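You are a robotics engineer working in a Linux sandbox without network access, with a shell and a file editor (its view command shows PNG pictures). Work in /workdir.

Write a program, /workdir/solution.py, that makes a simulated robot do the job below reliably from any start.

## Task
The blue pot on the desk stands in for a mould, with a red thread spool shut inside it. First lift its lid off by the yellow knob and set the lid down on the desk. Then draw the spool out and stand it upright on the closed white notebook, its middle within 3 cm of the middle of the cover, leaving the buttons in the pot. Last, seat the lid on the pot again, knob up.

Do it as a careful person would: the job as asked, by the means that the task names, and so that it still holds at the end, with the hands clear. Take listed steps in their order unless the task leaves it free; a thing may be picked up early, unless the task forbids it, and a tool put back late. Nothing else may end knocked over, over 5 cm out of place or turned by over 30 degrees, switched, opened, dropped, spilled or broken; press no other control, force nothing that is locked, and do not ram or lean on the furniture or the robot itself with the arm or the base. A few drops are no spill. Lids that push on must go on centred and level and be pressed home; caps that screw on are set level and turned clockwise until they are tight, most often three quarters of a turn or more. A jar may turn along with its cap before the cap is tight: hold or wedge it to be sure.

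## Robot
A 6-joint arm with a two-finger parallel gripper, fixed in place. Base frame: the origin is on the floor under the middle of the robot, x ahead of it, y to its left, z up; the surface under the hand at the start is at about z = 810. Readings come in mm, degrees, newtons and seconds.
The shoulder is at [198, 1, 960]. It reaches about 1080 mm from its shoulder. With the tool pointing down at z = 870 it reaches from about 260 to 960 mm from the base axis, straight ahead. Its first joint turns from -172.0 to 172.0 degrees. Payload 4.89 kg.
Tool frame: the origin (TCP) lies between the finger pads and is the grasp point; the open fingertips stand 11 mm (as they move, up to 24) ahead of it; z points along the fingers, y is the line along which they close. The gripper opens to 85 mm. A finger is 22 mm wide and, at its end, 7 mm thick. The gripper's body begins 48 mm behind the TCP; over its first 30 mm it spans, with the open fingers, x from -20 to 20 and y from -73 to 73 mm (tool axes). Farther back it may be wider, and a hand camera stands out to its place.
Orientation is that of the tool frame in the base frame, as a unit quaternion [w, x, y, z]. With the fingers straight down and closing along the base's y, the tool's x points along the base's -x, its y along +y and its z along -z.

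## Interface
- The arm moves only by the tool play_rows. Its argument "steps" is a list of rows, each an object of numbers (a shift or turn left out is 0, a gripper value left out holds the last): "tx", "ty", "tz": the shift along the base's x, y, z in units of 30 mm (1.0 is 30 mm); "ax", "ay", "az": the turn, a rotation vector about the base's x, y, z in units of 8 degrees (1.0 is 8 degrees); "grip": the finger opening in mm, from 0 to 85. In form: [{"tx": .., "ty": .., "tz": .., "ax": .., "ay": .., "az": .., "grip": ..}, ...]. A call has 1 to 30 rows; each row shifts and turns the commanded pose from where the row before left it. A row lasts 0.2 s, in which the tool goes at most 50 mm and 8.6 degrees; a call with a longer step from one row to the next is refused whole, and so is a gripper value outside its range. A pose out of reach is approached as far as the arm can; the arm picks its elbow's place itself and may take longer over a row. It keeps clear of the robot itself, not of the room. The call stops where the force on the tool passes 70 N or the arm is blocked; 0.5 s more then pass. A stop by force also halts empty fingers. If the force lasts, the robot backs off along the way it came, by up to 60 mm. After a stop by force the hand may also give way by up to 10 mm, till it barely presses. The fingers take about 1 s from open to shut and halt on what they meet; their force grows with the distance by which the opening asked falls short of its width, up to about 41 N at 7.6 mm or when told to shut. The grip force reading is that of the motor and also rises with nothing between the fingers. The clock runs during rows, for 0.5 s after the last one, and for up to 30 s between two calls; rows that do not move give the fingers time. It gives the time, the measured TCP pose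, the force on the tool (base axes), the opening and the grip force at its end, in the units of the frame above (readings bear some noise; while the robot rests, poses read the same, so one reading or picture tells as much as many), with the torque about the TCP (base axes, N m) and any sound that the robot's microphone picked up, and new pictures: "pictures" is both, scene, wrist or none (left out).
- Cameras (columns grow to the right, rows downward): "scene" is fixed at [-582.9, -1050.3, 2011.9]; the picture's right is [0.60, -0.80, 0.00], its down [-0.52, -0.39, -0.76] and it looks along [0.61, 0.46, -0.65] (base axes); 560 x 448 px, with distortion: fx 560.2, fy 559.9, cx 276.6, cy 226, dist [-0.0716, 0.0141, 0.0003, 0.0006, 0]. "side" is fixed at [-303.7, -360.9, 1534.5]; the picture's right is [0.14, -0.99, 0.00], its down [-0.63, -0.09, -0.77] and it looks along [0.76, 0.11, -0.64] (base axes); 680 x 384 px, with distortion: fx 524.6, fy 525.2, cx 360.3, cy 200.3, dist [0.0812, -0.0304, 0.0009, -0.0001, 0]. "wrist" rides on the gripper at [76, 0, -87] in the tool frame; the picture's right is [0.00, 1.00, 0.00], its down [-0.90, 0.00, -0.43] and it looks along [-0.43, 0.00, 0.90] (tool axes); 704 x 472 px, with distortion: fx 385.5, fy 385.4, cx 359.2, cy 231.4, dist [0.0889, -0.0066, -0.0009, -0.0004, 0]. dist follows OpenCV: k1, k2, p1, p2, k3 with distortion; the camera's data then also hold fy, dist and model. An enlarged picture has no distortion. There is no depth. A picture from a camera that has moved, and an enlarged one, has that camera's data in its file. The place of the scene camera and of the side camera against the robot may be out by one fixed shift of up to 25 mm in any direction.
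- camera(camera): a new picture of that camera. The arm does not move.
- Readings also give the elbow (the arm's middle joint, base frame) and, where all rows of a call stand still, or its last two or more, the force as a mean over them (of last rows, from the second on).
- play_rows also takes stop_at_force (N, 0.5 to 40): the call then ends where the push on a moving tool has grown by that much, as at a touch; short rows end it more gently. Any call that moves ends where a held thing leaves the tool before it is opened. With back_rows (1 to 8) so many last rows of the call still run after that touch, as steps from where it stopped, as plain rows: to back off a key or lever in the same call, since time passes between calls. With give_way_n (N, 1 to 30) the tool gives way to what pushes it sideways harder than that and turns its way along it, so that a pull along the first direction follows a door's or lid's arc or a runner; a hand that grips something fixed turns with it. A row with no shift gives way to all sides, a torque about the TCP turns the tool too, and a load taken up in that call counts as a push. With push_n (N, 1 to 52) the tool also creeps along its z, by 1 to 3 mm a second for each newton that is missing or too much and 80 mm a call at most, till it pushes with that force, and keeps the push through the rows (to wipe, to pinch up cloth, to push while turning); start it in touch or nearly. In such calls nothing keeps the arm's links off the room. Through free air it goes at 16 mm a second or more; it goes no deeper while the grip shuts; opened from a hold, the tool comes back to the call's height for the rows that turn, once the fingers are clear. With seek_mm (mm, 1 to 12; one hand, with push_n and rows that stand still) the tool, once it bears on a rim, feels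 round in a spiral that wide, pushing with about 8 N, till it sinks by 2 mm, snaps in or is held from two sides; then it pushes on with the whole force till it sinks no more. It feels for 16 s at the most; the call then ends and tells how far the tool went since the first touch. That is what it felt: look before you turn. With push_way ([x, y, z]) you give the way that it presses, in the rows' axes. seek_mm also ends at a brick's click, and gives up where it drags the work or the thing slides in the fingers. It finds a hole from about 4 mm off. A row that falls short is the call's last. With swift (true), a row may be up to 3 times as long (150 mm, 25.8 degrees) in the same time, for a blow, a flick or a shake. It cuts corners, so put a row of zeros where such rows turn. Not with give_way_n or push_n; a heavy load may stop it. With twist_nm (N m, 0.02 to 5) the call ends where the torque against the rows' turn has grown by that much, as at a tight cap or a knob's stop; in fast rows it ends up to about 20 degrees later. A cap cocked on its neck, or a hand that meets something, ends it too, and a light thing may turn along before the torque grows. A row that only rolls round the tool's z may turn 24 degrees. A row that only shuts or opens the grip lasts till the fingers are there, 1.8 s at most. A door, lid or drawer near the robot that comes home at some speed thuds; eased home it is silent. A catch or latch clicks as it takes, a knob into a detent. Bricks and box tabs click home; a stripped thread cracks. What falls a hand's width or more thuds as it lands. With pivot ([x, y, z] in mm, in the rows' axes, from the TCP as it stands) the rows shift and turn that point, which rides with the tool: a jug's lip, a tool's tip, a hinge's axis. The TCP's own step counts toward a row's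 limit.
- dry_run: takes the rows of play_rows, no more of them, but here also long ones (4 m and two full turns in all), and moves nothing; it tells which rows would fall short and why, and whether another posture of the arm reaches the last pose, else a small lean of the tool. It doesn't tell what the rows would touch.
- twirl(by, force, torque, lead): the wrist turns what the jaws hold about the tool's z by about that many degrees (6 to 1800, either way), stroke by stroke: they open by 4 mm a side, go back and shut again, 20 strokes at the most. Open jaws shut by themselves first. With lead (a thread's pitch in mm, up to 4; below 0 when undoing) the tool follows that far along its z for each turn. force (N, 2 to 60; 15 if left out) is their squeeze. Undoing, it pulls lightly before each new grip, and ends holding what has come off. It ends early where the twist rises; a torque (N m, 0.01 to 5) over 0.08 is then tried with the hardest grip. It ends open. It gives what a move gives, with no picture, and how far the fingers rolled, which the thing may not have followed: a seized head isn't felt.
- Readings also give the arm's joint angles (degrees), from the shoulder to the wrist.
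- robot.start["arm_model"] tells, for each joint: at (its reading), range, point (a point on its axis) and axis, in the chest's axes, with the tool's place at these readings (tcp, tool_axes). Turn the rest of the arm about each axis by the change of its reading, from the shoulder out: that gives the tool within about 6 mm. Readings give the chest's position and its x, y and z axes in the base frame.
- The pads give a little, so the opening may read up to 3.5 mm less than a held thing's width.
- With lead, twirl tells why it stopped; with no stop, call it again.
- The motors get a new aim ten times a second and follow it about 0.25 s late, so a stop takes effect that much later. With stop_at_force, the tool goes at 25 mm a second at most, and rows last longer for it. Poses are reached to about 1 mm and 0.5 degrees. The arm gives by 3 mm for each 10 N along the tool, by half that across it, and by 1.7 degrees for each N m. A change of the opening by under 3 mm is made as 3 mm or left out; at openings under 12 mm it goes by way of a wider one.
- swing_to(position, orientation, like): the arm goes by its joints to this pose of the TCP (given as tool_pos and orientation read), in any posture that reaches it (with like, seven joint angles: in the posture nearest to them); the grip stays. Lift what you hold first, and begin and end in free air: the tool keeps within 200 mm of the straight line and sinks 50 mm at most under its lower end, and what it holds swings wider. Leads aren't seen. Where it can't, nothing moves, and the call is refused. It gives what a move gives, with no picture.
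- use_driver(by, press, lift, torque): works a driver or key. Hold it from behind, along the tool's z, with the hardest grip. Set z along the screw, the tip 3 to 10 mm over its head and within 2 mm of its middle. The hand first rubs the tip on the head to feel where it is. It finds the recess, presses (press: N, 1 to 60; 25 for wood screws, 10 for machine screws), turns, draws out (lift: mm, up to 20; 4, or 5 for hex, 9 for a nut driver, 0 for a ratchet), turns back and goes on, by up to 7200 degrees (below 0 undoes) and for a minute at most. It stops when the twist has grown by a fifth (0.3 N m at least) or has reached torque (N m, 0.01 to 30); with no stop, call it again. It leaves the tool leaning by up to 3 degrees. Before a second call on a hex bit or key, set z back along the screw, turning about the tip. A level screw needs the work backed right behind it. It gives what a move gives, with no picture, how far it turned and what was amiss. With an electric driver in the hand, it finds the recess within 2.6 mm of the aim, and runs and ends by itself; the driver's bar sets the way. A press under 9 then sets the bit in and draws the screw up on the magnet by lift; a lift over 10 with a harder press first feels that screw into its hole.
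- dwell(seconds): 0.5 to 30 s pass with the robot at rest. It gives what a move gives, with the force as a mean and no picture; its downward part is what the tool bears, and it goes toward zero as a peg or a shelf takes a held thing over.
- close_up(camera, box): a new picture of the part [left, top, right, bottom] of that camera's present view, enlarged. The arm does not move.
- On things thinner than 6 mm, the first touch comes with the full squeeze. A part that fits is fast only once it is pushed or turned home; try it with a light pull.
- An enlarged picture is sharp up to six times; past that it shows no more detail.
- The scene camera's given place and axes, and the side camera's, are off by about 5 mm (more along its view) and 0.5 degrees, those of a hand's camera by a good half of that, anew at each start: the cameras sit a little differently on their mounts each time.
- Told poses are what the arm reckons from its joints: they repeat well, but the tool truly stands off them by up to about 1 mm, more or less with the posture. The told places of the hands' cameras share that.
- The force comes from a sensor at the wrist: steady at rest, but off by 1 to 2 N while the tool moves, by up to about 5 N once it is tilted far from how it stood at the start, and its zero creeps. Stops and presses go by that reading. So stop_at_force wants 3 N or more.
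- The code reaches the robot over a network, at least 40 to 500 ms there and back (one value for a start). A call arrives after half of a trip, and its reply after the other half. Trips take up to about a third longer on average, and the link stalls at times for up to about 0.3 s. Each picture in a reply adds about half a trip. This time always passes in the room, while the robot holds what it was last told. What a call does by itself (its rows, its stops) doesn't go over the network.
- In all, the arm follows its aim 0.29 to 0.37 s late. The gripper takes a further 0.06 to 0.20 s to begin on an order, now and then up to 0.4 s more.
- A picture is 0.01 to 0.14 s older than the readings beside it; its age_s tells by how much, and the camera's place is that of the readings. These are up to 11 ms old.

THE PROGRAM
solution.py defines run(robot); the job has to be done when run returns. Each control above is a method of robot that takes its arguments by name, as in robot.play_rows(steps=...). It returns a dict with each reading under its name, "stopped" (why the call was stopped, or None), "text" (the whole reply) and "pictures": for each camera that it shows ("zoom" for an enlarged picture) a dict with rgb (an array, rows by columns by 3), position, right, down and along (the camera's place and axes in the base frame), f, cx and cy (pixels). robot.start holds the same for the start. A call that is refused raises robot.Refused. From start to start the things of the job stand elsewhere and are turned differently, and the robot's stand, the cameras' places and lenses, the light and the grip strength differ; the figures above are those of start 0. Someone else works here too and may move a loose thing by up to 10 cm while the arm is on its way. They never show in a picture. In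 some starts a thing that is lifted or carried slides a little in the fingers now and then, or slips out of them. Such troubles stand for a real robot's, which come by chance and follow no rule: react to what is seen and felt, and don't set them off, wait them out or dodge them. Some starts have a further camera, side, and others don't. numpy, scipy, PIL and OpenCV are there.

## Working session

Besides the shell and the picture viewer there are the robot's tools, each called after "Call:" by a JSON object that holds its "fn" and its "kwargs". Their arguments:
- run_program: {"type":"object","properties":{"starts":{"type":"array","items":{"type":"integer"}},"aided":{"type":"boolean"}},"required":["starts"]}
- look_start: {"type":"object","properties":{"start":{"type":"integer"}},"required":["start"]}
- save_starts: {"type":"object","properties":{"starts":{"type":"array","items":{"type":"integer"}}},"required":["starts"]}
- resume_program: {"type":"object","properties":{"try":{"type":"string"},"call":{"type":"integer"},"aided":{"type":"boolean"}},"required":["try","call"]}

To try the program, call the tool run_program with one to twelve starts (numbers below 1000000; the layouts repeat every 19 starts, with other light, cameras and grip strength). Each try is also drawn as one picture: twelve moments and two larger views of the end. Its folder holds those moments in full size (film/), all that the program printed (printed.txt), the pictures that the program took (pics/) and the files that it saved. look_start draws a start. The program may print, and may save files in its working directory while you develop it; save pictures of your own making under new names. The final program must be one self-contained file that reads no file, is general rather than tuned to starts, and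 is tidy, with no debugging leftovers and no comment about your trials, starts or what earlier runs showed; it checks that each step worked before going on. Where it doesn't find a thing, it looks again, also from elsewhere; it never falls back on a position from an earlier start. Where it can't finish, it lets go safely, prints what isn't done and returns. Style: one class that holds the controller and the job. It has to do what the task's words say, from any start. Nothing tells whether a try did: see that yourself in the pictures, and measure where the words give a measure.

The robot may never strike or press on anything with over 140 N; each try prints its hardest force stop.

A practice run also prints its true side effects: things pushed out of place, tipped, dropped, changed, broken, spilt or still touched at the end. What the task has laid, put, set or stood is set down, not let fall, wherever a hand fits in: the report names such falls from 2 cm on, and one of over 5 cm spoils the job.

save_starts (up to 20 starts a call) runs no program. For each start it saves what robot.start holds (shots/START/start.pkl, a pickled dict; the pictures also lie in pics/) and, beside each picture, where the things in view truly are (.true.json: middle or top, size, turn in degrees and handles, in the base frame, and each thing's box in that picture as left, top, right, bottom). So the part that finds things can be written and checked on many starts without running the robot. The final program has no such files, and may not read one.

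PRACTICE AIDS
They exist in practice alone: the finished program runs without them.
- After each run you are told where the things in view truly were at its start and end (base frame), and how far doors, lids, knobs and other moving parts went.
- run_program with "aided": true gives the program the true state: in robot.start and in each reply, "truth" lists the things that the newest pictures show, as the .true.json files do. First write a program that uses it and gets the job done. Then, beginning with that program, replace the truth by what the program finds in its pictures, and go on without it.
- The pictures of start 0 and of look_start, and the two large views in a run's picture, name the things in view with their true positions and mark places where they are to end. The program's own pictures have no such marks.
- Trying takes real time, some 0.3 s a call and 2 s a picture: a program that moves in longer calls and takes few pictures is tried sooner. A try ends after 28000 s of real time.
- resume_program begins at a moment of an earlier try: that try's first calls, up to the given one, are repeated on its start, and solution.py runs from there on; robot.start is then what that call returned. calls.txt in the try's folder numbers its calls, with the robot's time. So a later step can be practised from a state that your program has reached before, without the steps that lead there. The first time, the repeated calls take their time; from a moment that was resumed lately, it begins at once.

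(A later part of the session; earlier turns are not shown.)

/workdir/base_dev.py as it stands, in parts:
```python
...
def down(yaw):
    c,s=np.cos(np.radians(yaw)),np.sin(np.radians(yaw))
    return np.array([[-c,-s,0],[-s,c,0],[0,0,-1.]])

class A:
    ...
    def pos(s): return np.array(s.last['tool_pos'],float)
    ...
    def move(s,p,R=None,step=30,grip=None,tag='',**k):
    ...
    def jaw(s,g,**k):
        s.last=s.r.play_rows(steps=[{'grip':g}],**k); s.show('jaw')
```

View /workdir/runs/002_start6/film.png

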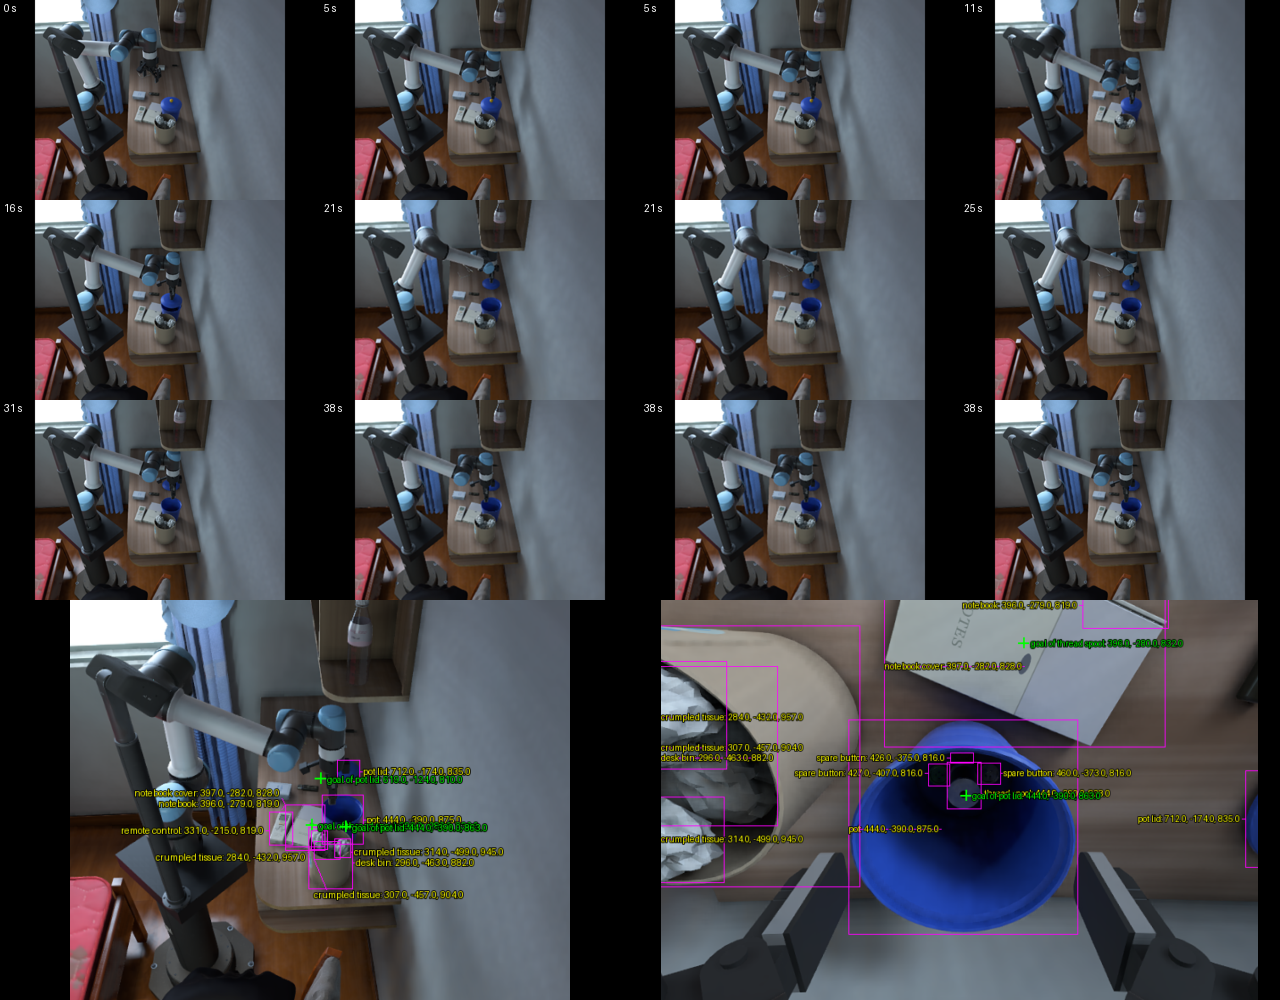

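```bash
cd /workdir && cat > sheet.py <<'E'
import sys,cv2,numpy as np,glob
# sheet.py out cols width gamma files...
out,cols,w,g=sys.argv[1],int(sys.argv[2]),int(sys.argv[3]),float(sys.argv[4])
ims=[]
for f in sys.argv[5:]:
    im=cv2.imread(f); h=int(w*472/704)
    sc=min(w/im.shape[1],h/im.shape[0]); im=cv2.resize(im,None,fx=sc,fy=sc,interpolation=cv2.INTER_AREA if sc<1 else cv2.INTER_CUBIC)
    im=np.clip(255*(im/255.)**g,0,255).astype(np.uint8)
    c=np.zeros((h,w,3),np.uint8); c[:min(h,im.shape[0]),:min(w,im.shape[1])]=im[:h,:w]
    p=f.split('/'); cv2.putText(c,(p[1] if len(p)>2 else '')+' '+p[-1][:-4],(4,14),0,.45,(0,255,255),1); ims.append(c)
while len(ims)%cols: ims.append(np.zeros_like(ims[0]))
cv2.imwrite(out,np.vstack([np.hstack(ims[i:i+cols]) for i in range(0,len(ims),cols)]))
E
cd runs/002_start6/pics; python /workdir/sheet.py /workdir/v.png 3 640 0.75 002_wrist.png 003_wrist.png 005_wrist.png 006_wrist.png 012_wrist.png 018_wrist.png 019_wrist.png 020_zoom.png 021_wrist.png; cat 020_zoom.json
```

```text
{"position": [390.3, -336.5, 1131.2], "right": [0.7044, 0.7098, -0.0039], "down": [0.6399, -0.6327, 0.4361], "along": [0.3071, -0.3097, -0.8999], "f": 926.7, "cx": 367.5, "cy": 404.7, "age_s": 0.046}
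```

View /workdir/v.png

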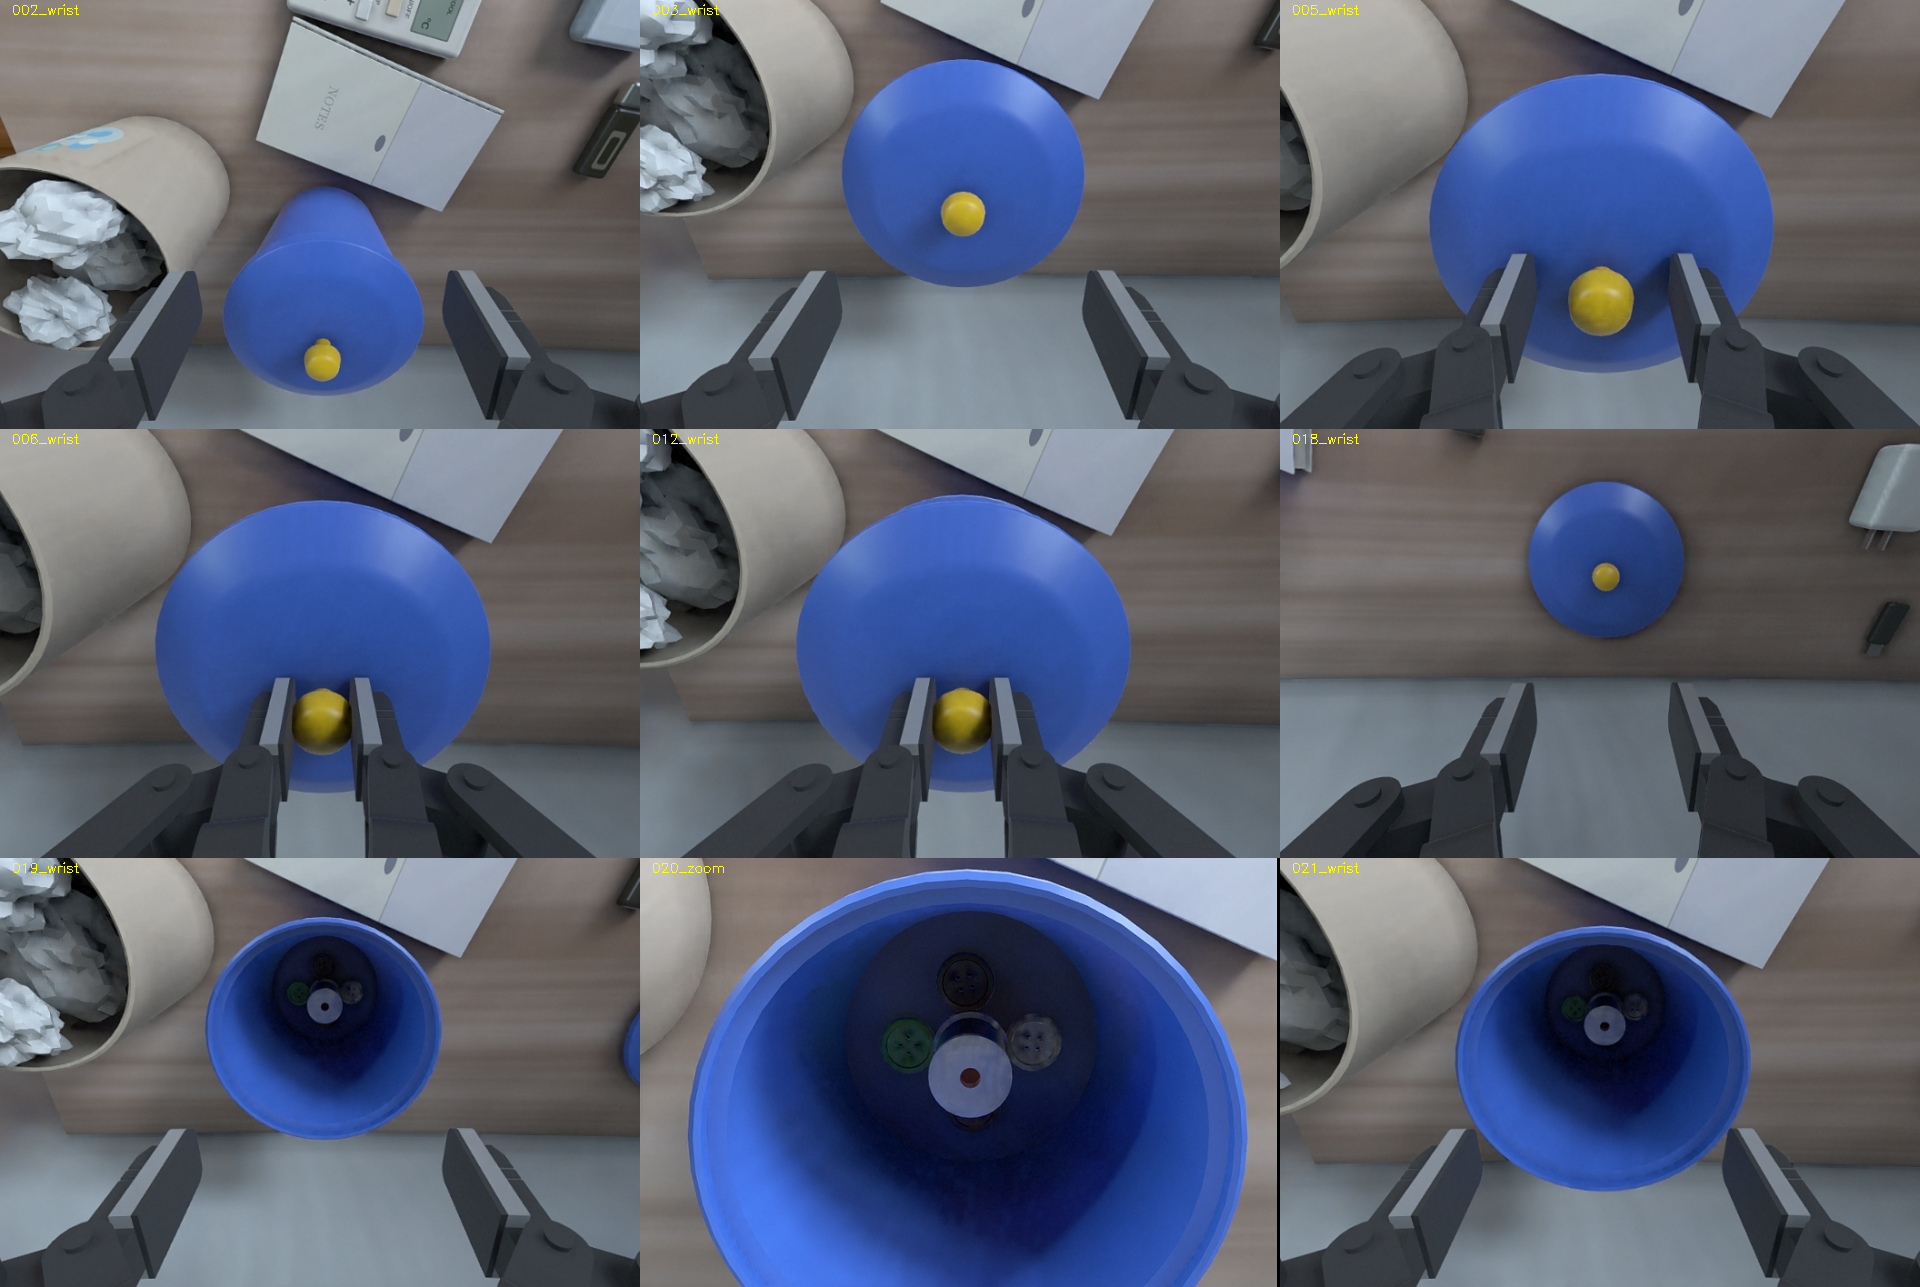

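```bash
cd /workdir && cat base_dev.py > solution.py; cat >> solution.py <<'E'
def run(robot):
    a=A(robot)
    k=np.array([444,-390,0.]); yaw=-45
    a.move([k[0],k[1],1000],down(yaw),grip=36,pictures='wrist')
    a.move([k[0],k[1],930],down(yaw),pictures='wrist')
    a.move([k[0],k[1],900],down(yaw),step=5,stop_at_force=4,pictures='wrist')
    robot.close_up(camera='scene',box=[270,170,370,250])
    for z in range(896,850,-4):
        a.move([k[0],k[1],z],down(yaw),step=2,stop_at_force=4)
        if a.last['stopped'] or abs(a.last['ft_force'][2])>4: break
    a.last=robot.camera(camera='wrist') if 0 else a.last
    robot.camera(camera='wrist')
    robot.close_up(camera='scene',box=[270,170,370,250])
    a.jaw(0,pictures='wrist')
    a.move(a.pos()+[0,0,10],step=3,pictures='wrist')
    a.move([k[0],k[1],1030],step=10,pictures='wrist')
E
```

```text
(no output)
```

Call:
{"fn": "resume_program", "kwargs": {"try": "002_start6", "call": 17, "aided": true}}

```text
start 6: the program ran to its end; ended at 52 s after 14 calls; force stops 0; side effects: none; picture: runs/003_start6/film.png
truly, at the start (base frame, mm): pot lid middle [444.0, -390.0, 960.0], turned -135.0 degrees; wall desk top top [619.0, -124.0, 810.0], turned -135.0 degrees; notebook middle [396.0, -279.0, 819.0], turned -67.0 degrees; pot middle [444.0, -390.0, 875.0], turned -135.0 degrees; crumpled tissue middle [284.0, -432.0, 957.0], turned -125.0 degrees; crumpled tissue middle [314.0, -499.0, 945.0], turned -161.0 degrees; crumpled tissue middle [307.0, -457.0, 904.0], turned -131.0 degrees; water bottle middle [505.0, -372.0, 1491.0], turned -75.0 degrees; desk bin middle [296.0, -463.0, 882.0], turned -127.0 degrees; notebook cover middle [397.0, -282.0, 828.0], turned to -0.0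 degrees (shut 0.0, open 170.0); remote plus key middle [325.0, -230.0, 829.0], slid to -0.0 (shut 0.0, open 2.0); remote power key middle [338.0, -211.0, 829.0], slid to -0.0 (shut 0.0, open 2.0); remote minus key middle [314.0, -212.0, 829.0], slid to -0.0 (shut 0.0, open 2.0); remote control middle [331.0, -215.0, 819.0], turned -60.0 degrees; crumpled tissue middle [297.0, -461.0, 847.0], turned -135.0 degrees; swab box lid middle [455.0, -80.0, 837.0], turned -147.0 degrees
truly, at the end (base frame, mm): pot lid middle [712.0, -174.0, 835.0], turned -135.0 degrees; wall desk top top [619.0, -124.0, 810.0], turned -135.0 degrees; thread spool middle [443.0, -390.0, 835.0], turned -135.0 degrees; notebook middle [396.0, -279.0, 819.0], turned -67.0 degrees; pot middle [444.0, -390.0, 875.0], turned -135.0 degrees; crumpled tissue middle [284.0, -432.0, 957.0], turned -125.0 degrees; crumpled tissue middle [314.0, -499.0, 945.0], turned -161.0 degrees; crumpled tissue middle [307.0, -457.0, 904.0], turned -131.0 degrees; spare button middle [461.0, -372.0, 816.0], turned -95.0 degrees; spare button middle [424.0, -374.0, 816.0], turned -77.0 degrees; spare button middle [464.0, -408.0, 816.0], turned -116.0 degrees; spare button middle [425.0, -409.0, 816.0], turned -134.0 degrees; desk bin middle [296.0, -463.0, 882.0], turned -127.0 degrees; notebook cover middle [397.0, -282.0, 828.0], turned to -0.0 degrees (shut 0.0, open 170.0); remote power key middle [338.0, -211.0, 829.0], slid to -0.0 (shut 0.0, open 2.0); remote control middle [331.0, -215.0, 819.0], turned -60.0 degrees
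truly, parts that move: notebook cover turns from 0 (shut) to 170 (open) degrees: -0 at the start, -0 to -0 on the way, -0 at the end; remote plus key slides from 0 (shut) to 2 (open) mm: -0 at the start, -0 to -0 on the way, -0 at the end; remote power key slides from 0 (shut) to 2 (open) mm: -0 at the start, -0 to -0 on the way, -0 at the end; remote minus key slides from 0 (shut) to 2 (open) mm: -0 at the start, -0 to -0 on the way, -0 at the end; right desk drawer slides from 0 (shut) to 290 (open) mm: 0 at the start, 0 to 0 on the way, 0 at the end; left desk drawer slides from 0 (shut) to 290 (open) mm: 0 at the start, 0 to 0 on the way, 0 at the end
 33.2 [444.0, -390.1, 1000.4] [-0.003, 0.386, 0.923, 0.0] F [-0.3, -0.3, 0.1] T [0.06, -0.07, 0.02] g 36.4 0.0 None [-59.5, 8.8, 0.0, 101.7, 110.2, 90.3, -14.1] []
 34.6 [444.3, -390.5, 930.2] [0.003, 0.381, 0.925, 0.002] F [-0.2, -1.3, 0.5] T [0.16, -0.03, 0.02] g 36.4 0.1 None [-59.8, 12.9, 0.0, 108.1, 121.1, 89.7, -15.0] []
 36.9 [443.9, -389.5, 900.0] [0.0, 0.381, 0.925, -0.002] F [-0.4, -0.4, 0.4] T [0.06, -0.07, 0.01] g 36.4 0.0 None [-59.5, 15.1, 0.0, 110.5, 125.8, 90.2, -14.7] []
 38.6 [444.1, -389.8, 895.8] [-0.004, 0.385, 0.923, 0.0] F [-0.3, -0.6, 0.2] T [0.09, -0.05, 0.01] g 36.4 0.0 None [-59.5, 15.7, 0.0, 110.3, 125.7, 90.3, -14.1] []
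 39.8 [444.0, -389.7, 892.1] [0.002, 0.382, 0.924, 0.001] F [0.0, -0.5, 1.0] T [0.08, -0.01, 0.02] g 36.4 0.1 None [-59.7, 15.8, 0.0, 111.0, 126.9, 89.8, -14.8] []
 41.2 [443.8, -390.6, 887.5] [0.002, 0.383, 0.924, 0.001] F [-0.2, -0.1, 0.5] T [0.03, -0.06, 0.01] g 36.4 0.1 None [-59.7, 16.3, 0.0, 111.2, 127.6, 89.8, -14.8] []
 42.5 [444.8, -390.0, 884.7] [0.0, 0.383, 0.924, -0.003] F [-0.7, -0.9, 0.5] T [0.11, -0.12, 0.0] g 36.4 0.0 None [-59.4, 16.6, 0.0, 111.3, 128.1, 90.3, -14.5] []
 43.8 [443.7, -390.2, 883.3] [-0.004, 0.383, 0.924, 0.0] F [0.0, -1.1, 0.5] T [0.13, -0.04, 0.01] g 36.0 0.0 stopped in row 3: the force on the tool changed by as much as was asked; the commanded pose now lies on the row's line, as far along as the tool got [-59.5, 16.8, 0.0, 111.1, 127.5, 90.3, -14.6] []
jaw 46.0 [443.7, -390.2, 883.3] [-0.004, 0.383, 0.924, 0.0] F [-0.1, -0.5, 0.7] T [0.06, -0.03, 0.02] g 0.0 26.5 None [-59.5, 16.8, 0.0, 111.1, 127.6, 90.3, -14.6] []
 47.7 [444.1, -389.7, 892.8] [-0.004, 0.383, 0.924, 0.0] F [-0.1, -0.4, -0.1] T [0.06, -0.03, 0.0] g 0.0 26.8 None [-59.5, 16.0, 0.0, 110.5, 126.1, 90.3, -14.5] []
 51.4 [444.3, -389.4, 1030.5] [-0.004, 0.383, 0.924, 0.0] F [-0.4, -0.2, -0.1] T [0.05, -0.06, -0.02] g 0.0 26.7 None [-59.4, 7.5, 0.0, 98.5, 105.7, 90.3, -14.5] []
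```

```bash
cd /workdir/runs/003_start6/pics; ls *.png; python /workdir/sheet.py /workdir/v.png 3 640 0.7 $(ls *.png | tail -9)
```

```text
023_scene.png
023_wrist.png
024_wrist.png
025_wrist.png
026_wrist.png
028_zoom.png
035_wrist.png
036_zoom.png
037_wrist.png
038_wrist.png
040_wrist.png
```

View /workdir/v.png

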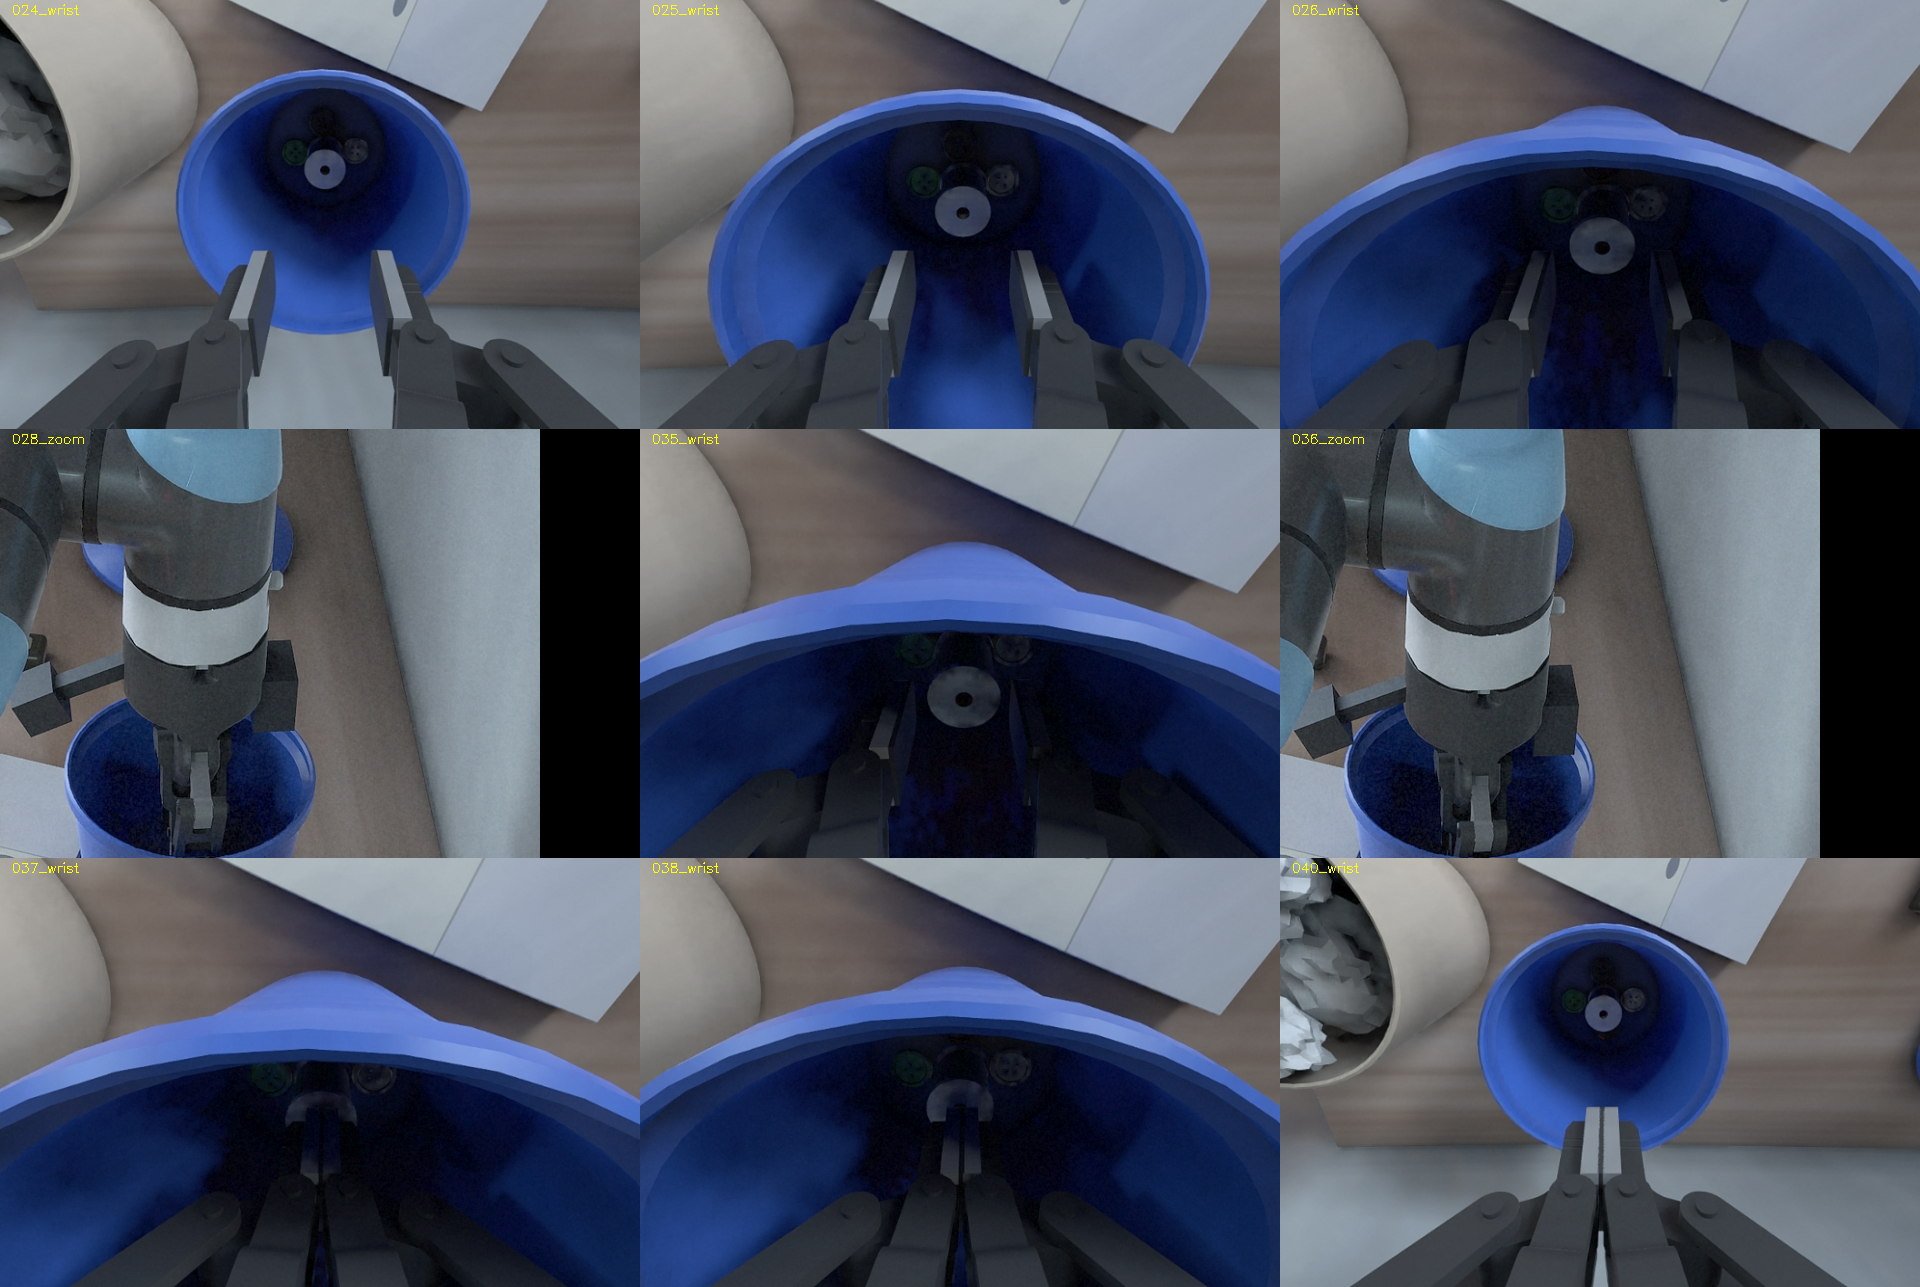

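```bash
cd /workdir && cat > base_dev.py <<'E'
import numpy as np, cv2, json
from scipy.spatial.transform import Rotation as Rot

def down(yaw):
    c,s=np.cos(np.radians(yaw)),np.sin(np.radians(yaw))
    return np.array([[-c,-s,0],[-s,c,0],[0,0,-1.]])

class A:
    def __init__(s,robot):
        s.r=robot; s.last=robot.start; s.grip=85; s.cp=s.pos(); s.cR=s.R(); s.quiet=False
    def pos(s): return np.array(s.last['tool_pos'],float)
    def R(s):
        w,x,y,z=s.last['orientation']; return Rot.from_quat([x,y,z,w]).as_matrix()
    def show(s,tag):
        l=s.last
        print(tag,l['tool_pos'],np.round(np.degrees(Rot.from_matrix(s.R()@s.cR.T).as_rotvec()),1),'F',l['ft_force'],'T',l['wrist_torque'],'g',l['grip_width'],l['gripper_force'],(l['stopped'] or '')[:30],[x for x in l['text'].split('\n') if x.split(':')[0] not in l] or '')
    def move(s,p,R=None,step=30,grip=None,tag=None,**k):
        p=np.array(p,float); d=p-s.cp
        rv=np.zeros(3) if R is None else np.degrees(Rot.from_matrix(R@s.cR.T).as_rotvec())
        n=int(max(1,np.ceil(np.linalg.norm(d)/step),np.ceil(np.linalg.norm(rv)/8)))
        row=dict(zip(['tx','ty','tz','ax','ay','az'],[float(x) for x in np.r_[d/30/n,rv/8/n]]))
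        if grip is not None: row['grip']=grip
        rows=[row]*n
        while rows:
            s.last=s.r.play_rows(steps=rows[:30],**k); rows=rows[30:]
            if s.last['stopped']: break
        if s.last['stopped'] and d@d>0:
            s.cp=s.cp+d*((s.pos()-s.cp)@d)/(d@d)
        else: s.cp=p
        if R is not None: s.cR=R
        if tag is not None: s.show(tag)
    def jaw(s,g,tag=None,**k):
        s.last=s.r.play_rows(steps=[{'grip':g}],**k)
        if tag is not None: s.show(tag)
E
cat base_dev.py > solution.py; cat >> solution.py <<'E'
def run(robot):
    a=A(robot)
    k=np.array([444,-390,0.]); yaw=-45
    a.move([k[0],k[1],1000],down(yaw),grip=34)
    for y in list(range(-45,-12,4))+[0,15,30,45,-60,-75,-90]:
        a.move([k[0],k[1],905],down(y))
        a.move([k[0],k[1],888],down(y))
        for z in np.arange(886,860,-2.):
            a.move([k[0],k[1],z],step=2)
            if a.last['ft_force'][2]>3: break
        a.show(f'yaw {y} cmd {z}')
        a.move([k[0],k[1],905])
    a.move([k[0],k[1],1030],step=10,pictures='wrist')
E
```

```text
(no output)
```

Call:
{"fn": "resume_program", "kwargs": {"try": "002_start6", "call": 17, "aided": true}}

```text
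start 6: the program ran to its end; ended at 160 s after 118 calls; force stops 0; side effects: none; picture: runs/004_start6/film.png
truly, at the start (base frame, mm): pot lid middle [444.0, -390.0, 960.0], turned -135.0 degrees; wall desk top top [619.0, -124.0, 810.0], turned -135.0 degrees; notebook middle [396.0, -279.0, 819.0], turned -67.0 degrees; pot middle [444.0, -390.0, 875.0], turned -135.0 degrees; crumpled tissue middle [284.0, -432.0, 957.0], turned -125.0 degrees; crumpled tissue middle [314.0, -499.0, 945.0], turned -161.0 degrees; crumpled tissue middle [307.0, -457.0, 904.0], turned -131.0 degrees; water bottle middle [505.0, -372.0, 1491.0], turned -75.0 degrees; desk bin middle [296.0, -463.0, 882.0], turned -127.0 degrees; notebook cover middle [397.0, -282.0, 828.0], turned to -0.0 degrees (shut 0.0, open 170.0); remote plus key middle [325.0, -230.0, 829.0], slid to -0.0 (shut 0.0, open 2.0); remote power key middle [338.0, -211.0, 829.0], slid to -0.0 (shut 0.0, open 2.0); remote minus key middle [314.0, -212.0, 829.0], slid to -0.0 (shut 0.0, open 2.0); remote control middle [331.0, -215.0, 819.0], turned -60.0 degrees; crumpled tissue middle [297.0, -461.0, 847.0], turned -135.0 degrees; swab box lid middle [455.0, -80.0, 837.0], turned -147.0 degrees
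truly, at the end (base frame, mm): pot lid middle [712.0, -174.0, 835.0], turned -135.0 degrees; wall desk top top [619.0, -124.0, 810.0], turned -135.0 degrees; thread spool middle [445.0, -392.0, 835.0], turned -136.0 degrees; notebook middle [396.0, -279.0, 819.0], turned -67.0 degrees; pot middle [445.0, -390.0, 875.0], turned -135.0 degrees; crumpled tissue middle [284.0, -432.0, 957.0], turned -125.0 degrees; crumpled tissue middle [314.0, -499.0, 945.0], turned -161.0 degrees; crumpled tissue middle [307.0, -457.0, 904.0], turned -131.0 degrees; spare button middle [427.0, -374.0, 816.0], turned -76.0 degrees; spare button middle [462.0, -371.0, 816.0], turned -95.0 degrees; spare button middle [464.0, -408.0, 816.0], turned -112.0 degrees; spare button middle [426.0, -408.0, 816.0], turned -137.0 degrees; desk bin middle [296.0, -463.0, 882.0], turned -127.0 degrees; notebook cover middle [397.0, -282.0, 828.0], turned to -0.0 degrees (shut 0.0, open 170.0); remote power key middle [338.0, -211.0, 829.0], slid to -0.0 (shut 0.0, open 2.0); remote control middle [331.0, -215.0, 819.0], turned -60.0 degrees
truly, parts that move: notebook cover turns from 0 (shut) to 170 (open) degrees: -0 at the start, -0 to -0 on the way, -0 at the end; remote plus key slides from 0 (shut) to 2 (open) mm: -0 at the start, -0 to -0 on the way, -0 at the end; remote power key slides from 0 (shut) to 2 (open) mm: -0 at the start, -0 to -0 on the way, -0 at the end; remote minus key slides from 0 (shut) to 2 (open) mm: -0 at the start, -0 to -0 on the way, -0 at the end
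yaw -45 cmd 880.0 [443.6, -390.4, 882.2] [ 0.1  0.3 -0.2] F [-0.5, -0.8, 4.7] T [0.18, -0.03, 0.01] g 34.3 0.0  
yaw -41 cmd 880.0 [444.5, -390.3, 882.1] [ 0.1  0.2 -0.5] F [-0.7, -0.2, 5.0] T [0.09, -0.1, 0.01] g 34.3 0.0  
yaw -37 cmd 880.0 [444.4, -390.4, 881.2] [ 0.   0.4 -0.3] F [-0.4, -0.4, 3.4] T [0.12, -0.06, 0.02] g 34.3 0.2  
yaw -33 cmd 878.0 [444.3, -390.2, 879.9] [ 0.1  0.3 -0.2] F [-0.7, -0.1, 5.4] T [0.08, -0.09, 0.02] g 34.3 0.1  
yaw -29 cmd 878.0 [444.3, -390.4, 880.3] [-0.   0.4 -0.4] F [-0.4, 0.2, 6.1] T [0.04, -0.05, 0.01] g 34.3 0.2  
yaw -25 cmd 880.0 [444.4, -390.2, 881.9] [-0.   0.4 -0.4] F [-0.4, 0.0, 4.6] T [0.03, -0.04, 0.0] g 34.3 0.0  
yaw -21 cmd 880.0 [444.7, -390.5, 882.3] [-0.2  0.3 -0.3] F [-0.2, -0.1, 5.2] T [0.05, -0.05, 0.01] g 34.3 0.0  
yaw -17 cmd 880.0 [444.5, -390.3, 882.3] [-0.2  0.3 -0.5] F [-0.4, 0.5, 5.3] T [-0.02, -0.08, 0.03] g 34.3 0.1  
yaw -13 cmd 880.0 [444.3, -390.2, 881.6] [-0.1  0.4 -0.2] F [-0.1, -0.1, 4.9] T [0.09, 0.01, 0.02] g 34.3 0.0  
yaw 0 cmd 880.0 [444.6, -390.0, 881.5] [-0.3  0.3 -0.2] F [0.1, 0.2, 3.9] T [0.02, 0.03, 0.0] g 34.3 0.0  
yaw 15 cmd 880.0 [444.4, -390.0, 881.3] [-0.3  0.3 -0.3] F [0.1, -0.4, 3.4] T [0.04, 0.01, 0.02] g 34.3 0.1  
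yaw 30 cmd 880.0 [444.5, -390.0, 882.1] [-0.4  0.2 -0.3] F [-0.2, 0.4, 4.7] T [-0.01, -0.01, 0.01] g 34.3 0.2  
yaw 45 cmd 878.0 [444.4, -390.1, 879.5] [-0.5  0.  -0.3] F [-0.5, -0.1, 4.3] T [0.05, -0.06, 0.02] g 34.3 0.2  
yaw -60 cmd 878.0 [444.6, -390.0, 880.2] [ 0.1  0.1 -0.3] F [-0.5, 0.5, 5.9] T [0.02, -0.06, 0.01] g 34.3 0.0  
yaw -75 cmd 880.0 [444.5, -389.9, 882.2] [ 0.1  0.1 -0.2] F [-0.7, 0.0, 5.5] T [0.06, -0.06, 0.01] g 34.3 0.0  
yaw -90 cmd 880.0 [444.3, -390.0, 881.6] [ 0.2  0.  -0.2] F [-1.1, -0.4, 4.3] T [0.13, -0.14, 0.03] g 34.3 0.0
```

```bash
cd /workdir && cat base_dev.py > solution.py; cat >> solution.py <<'E'
def sp(a):
    a.last=a.r.play_rows(steps=[{}],pictures='wrist')
    print('     ',[(t['name'][:6],t['centre'],t.get('tilt'),t['foot_top_z']) for t in a.last['truth'] if t['name'] in('thread spool','pot')])
def run(robot):
    a=A(robot)
    k=np.array([444,-390,0.]); yaw=-32
    q=np.array([590,-270,0.])
    a.move([q[0],q[1],1030],down(yaw),grip=28)
    a.move([q[0],q[1],840],down(yaw),step=20)
    for z in np.arange(836,826,-1.):
        a.move([q[0],q[1],z],tag=f'desk {z}')
        if a.last['ft_force'][2]>8: break
    a.move([q[0],q[1],1030],grip=40)
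    a.move([k[0],k[1],1000],down(yaw),grip=33)
    a.move([k[0],k[1],890]); sp(a)
    for z in [884,882,880,878,876,874,872,870,868]:
        a.move([k[0],k[1],z],step=2,tag=f'cmd {z}'); sp(a)
    a.jaw(24,tag='jaw'); sp(a)
    for z in [874,880,884,890,900]:
        a.move([k[0],k[1],z],step=2,tag=f'cmd {z}'); sp(a)
    a.move([k[0],k[1],1030],step=10,tag='up'); sp(a)
E
```

```text
(no output)
```

Call:
{"fn": "resume_program", "kwargs": {"try": "002_start6", "call": 17, "aided": true}}

```text
start 6: the program ran to its end; ended at 90 s after 45 calls; force stops 0; side effects: none; picture: runs/005_start6/film.png
truly, at the start (base frame, mm): pot lid middle [444.0, -390.0, 960.0], turned -135.0 degrees; wall desk top top [619.0, -124.0, 810.0], turned -135.0 degrees; notebook middle [396.0, -279.0, 819.0], turned -67.0 degrees; pot middle [444.0, -390.0, 875.0], turned -135.0 degrees; crumpled tissue middle [284.0, -432.0, 957.0], turned -125.0 degrees; crumpled tissue middle [314.0, -499.0, 945.0], turned -161.0 degrees; crumpled tissue middle [307.0, -457.0, 904.0], turned -131.0 degrees; water bottle middle [505.0, -372.0, 1491.0], turned -75.0 degrees; desk bin middle [296.0, -463.0, 882.0], turned -127.0 degrees; notebook cover middle [397.0, -282.0, 828.0], turned to -0.0 degrees (shut 0.0, open 170.0); remote plus key middle [325.0, -230.0, 829.0], slid to -0.0 (shut 0.0, open 2.0); remote power key middle [338.0, -211.0, 829.0], slid to -0.0 (shut 0.0, open 2.0); remote minus key middle [314.0, -212.0, 829.0], slid to -0.0 (shut 0.0, open 2.0); remote control middle [331.0, -215.0, 819.0], turned -60.0 degrees; crumpled tissue middle [297.0, -461.0, 847.0], turned -135.0 degrees; swab box lid middle [455.0, -80.0, 837.0], turned -147.0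 degrees
truly, at the end (base frame, mm): pot lid middle [712.0, -174.0, 835.0], turned -135.0 degrees; wall desk top top [619.0, -124.0, 810.0], turned -135.0 degrees; thread spool middle [445.0, -389.0, 837.0], turned -132.0 degrees; notebook middle [396.0, -279.0, 819.0], turned -67.0 degrees; pot middle [445.0, -390.0, 875.0], turned -135.0 degrees; crumpled tissue middle [284.0, -432.0, 957.0], turned -125.0 degrees; crumpled tissue middle [314.0, -499.0, 945.0], turned -161.0 degrees; crumpled tissue middle [307.0, -457.0, 904.0], turned -131.0 degrees; spare button middle [426.0, -374.0, 816.0], turned -76.0 degrees; spare button middle [463.0, -374.0, 816.0], turned -90.0 degrees; spare button middle [426.0, -409.0, 816.0], turned -137.0 degrees; spare button middle [465.0, -408.0, 816.0], turned -114.0 degrees; desk bin middle [296.0, -463.0, 882.0], turned -127.0 degrees; notebook cover middle [397.0, -282.0, 828.0], turned to -0.0 degrees (shut 0.0, open 170.0); crumpled tissue middle [297.0, -461.0, 847.0], turned -135.0 degrees; remote power key middle [338.0, -211.0, 829.0], slid to -0.0 (shut 0.0, open 2.0)
truly, parts that move: notebook cover turns from 0 (shut) to 170 (open) degrees: -0 at the start, -0 to -0 on the way, -0 at the end; remote plus key slides from 0 (shut) to 2 (open) mm: -0 at the start, -0 to -0 on the way, -0 at the end; remote power key slides from 0 (shut) to 2 (open) mm: -0 at the start, -0 to -0 on the way, -0 at the end; remote minus key slides from 0 (shut) to 2 (open) mm: -0 at the start, -0 to -0 on the way, -0 at the end; right desk drawer slides from 0 (shut) to 290 (open) mm: 0 at the start, 0 to 0 on the way, 0 at the end
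.0, 838.0], 1, [817.0, 860.0]), ('pot', [444.0, -390.0, 875.0], 0, [810.0, 941.0])]
cmd 874 [443.4, -390.2, 878.9] [ 0.   0.  -0.2] F [-1.1, 1.2, 10.9] T [0.02, -0.05, 0.0] g 33.3 0.5  
      [('thread', [444.0, -390.0, 838.0], 1, [816.0, 860.0]), ('pot', [444.0, -390.0, 875.0], 0, [810.0, 941.0])]
cmd 872 [443.5, -390.4, 878.9] [-0.  -0.1 -0.2] F [-1.5, 1.7, 15.2] T [0.07, -0.02, 0.0] g 33.3 0.3  
      [('thread', [445.0, -390.0, 838.0], 1, [816.0, 860.0]), ('pot', [444.0, -390.0, 875.0], 0, [810.0, 941.0])]
cmd 870 [443.8, -390.6, 878.9] [-0.  -0.1 -0.2] F [-2.1, 2.7, 20.3] T [0.08, -0.05, -0.01] g 33.3 0.5  
      [('thread', [445.0, -391.0, 838.0], 1, [816.0, 860.0]), ('pot', [445.0, -391.0, 875.0], 0, [810.0, 941.0])]
cmd 868 [444.0, -390.7, 878.9] [-0.1 -0.1 -0.2] F [-2.7, 0.0, 24.5] T [0.12, -0.02, 0.01] g 33.3 0.6  
      [('thread', [445.0, -391.0, 838.0], 1, [816.0, 860.0]), ('pot', [445.0, -391.0, 875.0], 0, [810.0, 941.0])]
jaw [443.9, -392.0, 877.4] [-0.6  0.4 -0.4] F [-3.2, -1.6, 22.0] T [-0.16, 0.12, 0.02] g 27.5 19.1  
      [('thread', [446.0, -393.0, 835.0], 0, [814.0, 857.0]), ('pot', [445.0, -391.0, 875.0], 0, [810.0, 941.0])]
cmd 874 [444.2, -391.7, 877.6] [-0.4  0.3 -0.3] F [-0.5, -2.4, 8.4] T [-0.16, 0.01, 0.02] g 27.5 18.6  
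      [('thread', [446.0, -392.0, 835.0], 0, [814.0, 857.0]), ('pot', [445.0, -390.0, 875.0], 0, [810.0, 941.0])]
cmd 880 [443.7, -390.5, 880.8] [ 0.1  0.3 -0.3] F [-0.5, -1.0, 1.8] T [0.07, -0.04, 0.0] g 24.5 0.6 stopped in row 3: the held thi 
      [('thread', [445.0, -391.0, 838.0], 13, [813.0, 862.0]), ('pot', [445.0, -390.0, 875.0], 0, [810.0, 941.0])]
cmd 884 [443.7, -389.8, 883.3] [ 0.1  0.2 -0.3] F [0.1, -0.6, 0.1] T [0.09, -0.01, 0.0] g 24.5 0.0  
      [('thread', [445.0, -389.0, 837.0], 10, [813.0, 861.0]), ('pot', [445.0, -390.0, 875.0], 0, [810.0, 941.0])]
cmd 890 [443.5, -390.1, 890.1] [ 0.1  0.2 -0.3] F [-0.3, 0.0, 0.1] T [-0.01, -0.03, -0.02] g 24.5 0.0  
      [('thread', [445.0, -389.0, 837.0], 10, [813.0, 861.0]), ('pot', [445.0, -390.0, 875.0], 0, [810.0, 941.0])]
cmd 900 [443.7, -389.9, 900.4] [ 0.1  0.2 -0.3] F [-0.3, -0.3, -0.2] T [0.04, -0.07, 0.0] g 24.5 0.0  
      [('thread', [445.0, -389.0, 837.0], 10, [813.0, 861.0]), ('pot', [445.0, -390.0, 875.0], 0, [810.0, 941.0])]
up [443.7, -389.9, 1030.1] [ 0.1  0.2 -0.3] F [-0.1, -0.6, -0.3] T [0.08, -0.01, -0.01] g 24.5 0.0  
      [('thread', [445.0, -389.0, 837.0], 10, [813.0, 861.0]), ('pot', [445.0, -390.0, 875.0], 0, [810.0, 941.0])]
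```

```bash
cd /workdir && head -22 runs/005_start6/printed.txt | cut -c1-200; cd runs/005_start6/pics;  python /workdir/sheet.py /workdir/v.png 3 640 0.55 $(ls *wrist.png | tail -8 | head -6)
```

```text
desk 836.0 [589.9, -269.8, 836.2] [ 0.2  0.2 -0.2] F [-0.2, -0.3, 0.5] T [0.05, -0.03, 0.01] g 28.6 0.0  
desk 835.0 [590.1, -269.9, 835.1] [ 0.2  0.2 -0.2] F [0.1, -0.7, 0.1] T [0.12, 0.02, 0.01] g 28.6 0.0  
desk 834.0 [590.0, -269.9, 834.4] [ 0.2  0.2 -0.2] F [-0.2, -0.9, 1.2] T [0.14, -0.03, 0.0] g 28.6 0.0  
desk 833.0 [590.0, -269.9, 834.4] [ 0.   0.1 -0.2] F [-0.7, -0.5, 3.1] T [0.14, -0.05, 0.01] g 28.6 0.0  
desk 832.0 [590.0, -269.9, 834.4] [ 0.   0.1 -0.2] F [-1.0, 0.0, 5.2] T [0.13, -0.02, 0.01] g 28.6 0.0  
desk 831.0 [590.0, -269.9, 834.4] [ 0.   0.1 -0.2] F [-1.5, 0.5, 7.8] T [0.12, -0.01, 0.0] g 28.6 0.0  
desk 830.0 [590.0, -269.9, 834.3] [ 0.   0.1 -0.2] F [-2.2, 0.6, 9.9] T [0.18, -0.02, 0.01] g 28.6 0.1  
      [('thread', [444.0, -390.0, 838.0], 1, [817.0, 860.0]), ('pot', [444.0, -390.0, 875.0], 0, [810.0, 941.0])]
cmd 884 [443.3, -390.0, 884.4] [ 0.   0.1 -0.2] F [-0.1, -0.3, 0.8] T [0.04, -0.03, 0.02] g 33.3 0.0  
      [('thread', [444.0, -390.0, 838.0], 1, [817.0, 860.0]), ('pot', [444.0, -390.0, 875.0], 0, [810.0, 941.0])]
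cmd 882 [443.6, -390.0, 882.4] [ 0.   0.  -0.2] F [-0.2, -0.4, 0.4] T [0.05, -0.04, 0.02] g 33.3 0.1  
      [('thread', [444.0, -390.0, 838.0], 1, [817.0, 860.0]), ('pot', [444.0, -390.0, 875.0], 0, [810.0, 941.0])]
cmd 880 [443.5, -390.1, 880.5] [ 0.   0.  -0.2] F [-0.7, -0.3, 0.4] T [0.05, -0.09, 0.02] g 33.3 0.0  
      [('thread', [444.0, -390.0, 838.0], 1, [817.0, 860.0]), ('pot', [444.0, -390.0, 875.0], 0, [810.0, 941.0])]
cmd 878 [443.3, -390.1, 879.1] [ 0.   0.  -0.2] F [-0.2, -0.4, 2.5] T [0.05, -0.03, -0.01] g 33.3 0.0  
      [('thread', [444.0, -390.0, 838.0], 1, [817.0, 860.0]), ('pot', [444.0, -390.0, 875.0], 0, [810.0, 941.0])]
cmd 876 [443.3, -390.1, 879.0] [ 0.   0.1 -0.2] F [-0.6, 0.1, 5.9] T [0.06, -0.05, 0.0] g 33.3 0.1  
      [('thread', [444.0, -390.0, 838.0], 1, [817.0, 860.0]), ('pot', [444.0, -390.0, 875.0], 0, [810.0, 941.0])]
cmd 874 [443.4, -390.2, 878.9] [ 0.   0.  -0.2] F [-1.1, 1.2, 10.9] T [0.02, -0.05, 0.0] g 33.3 0.5  
      [('thread', [444.0, -390.0, 838.0], 1, [816.0, 860.0]), ('pot', [444.0, -390.0, 875.0], 0, [810.0, 941.0])]
cmd 872 [443.5, -390.4, 878.9] [-0.  -0.1 -0.2] F [-1.5, 1.7, 15.2] T [0.07, -0.02, 0.0] g 33.3 0.3  
      [('thread', [445.0, -390.0, 838.0], 1, [816.0, 860.0]), ('pot', [444.0, -390.0, 875.0], 0, [810.0, 941.0])]
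```

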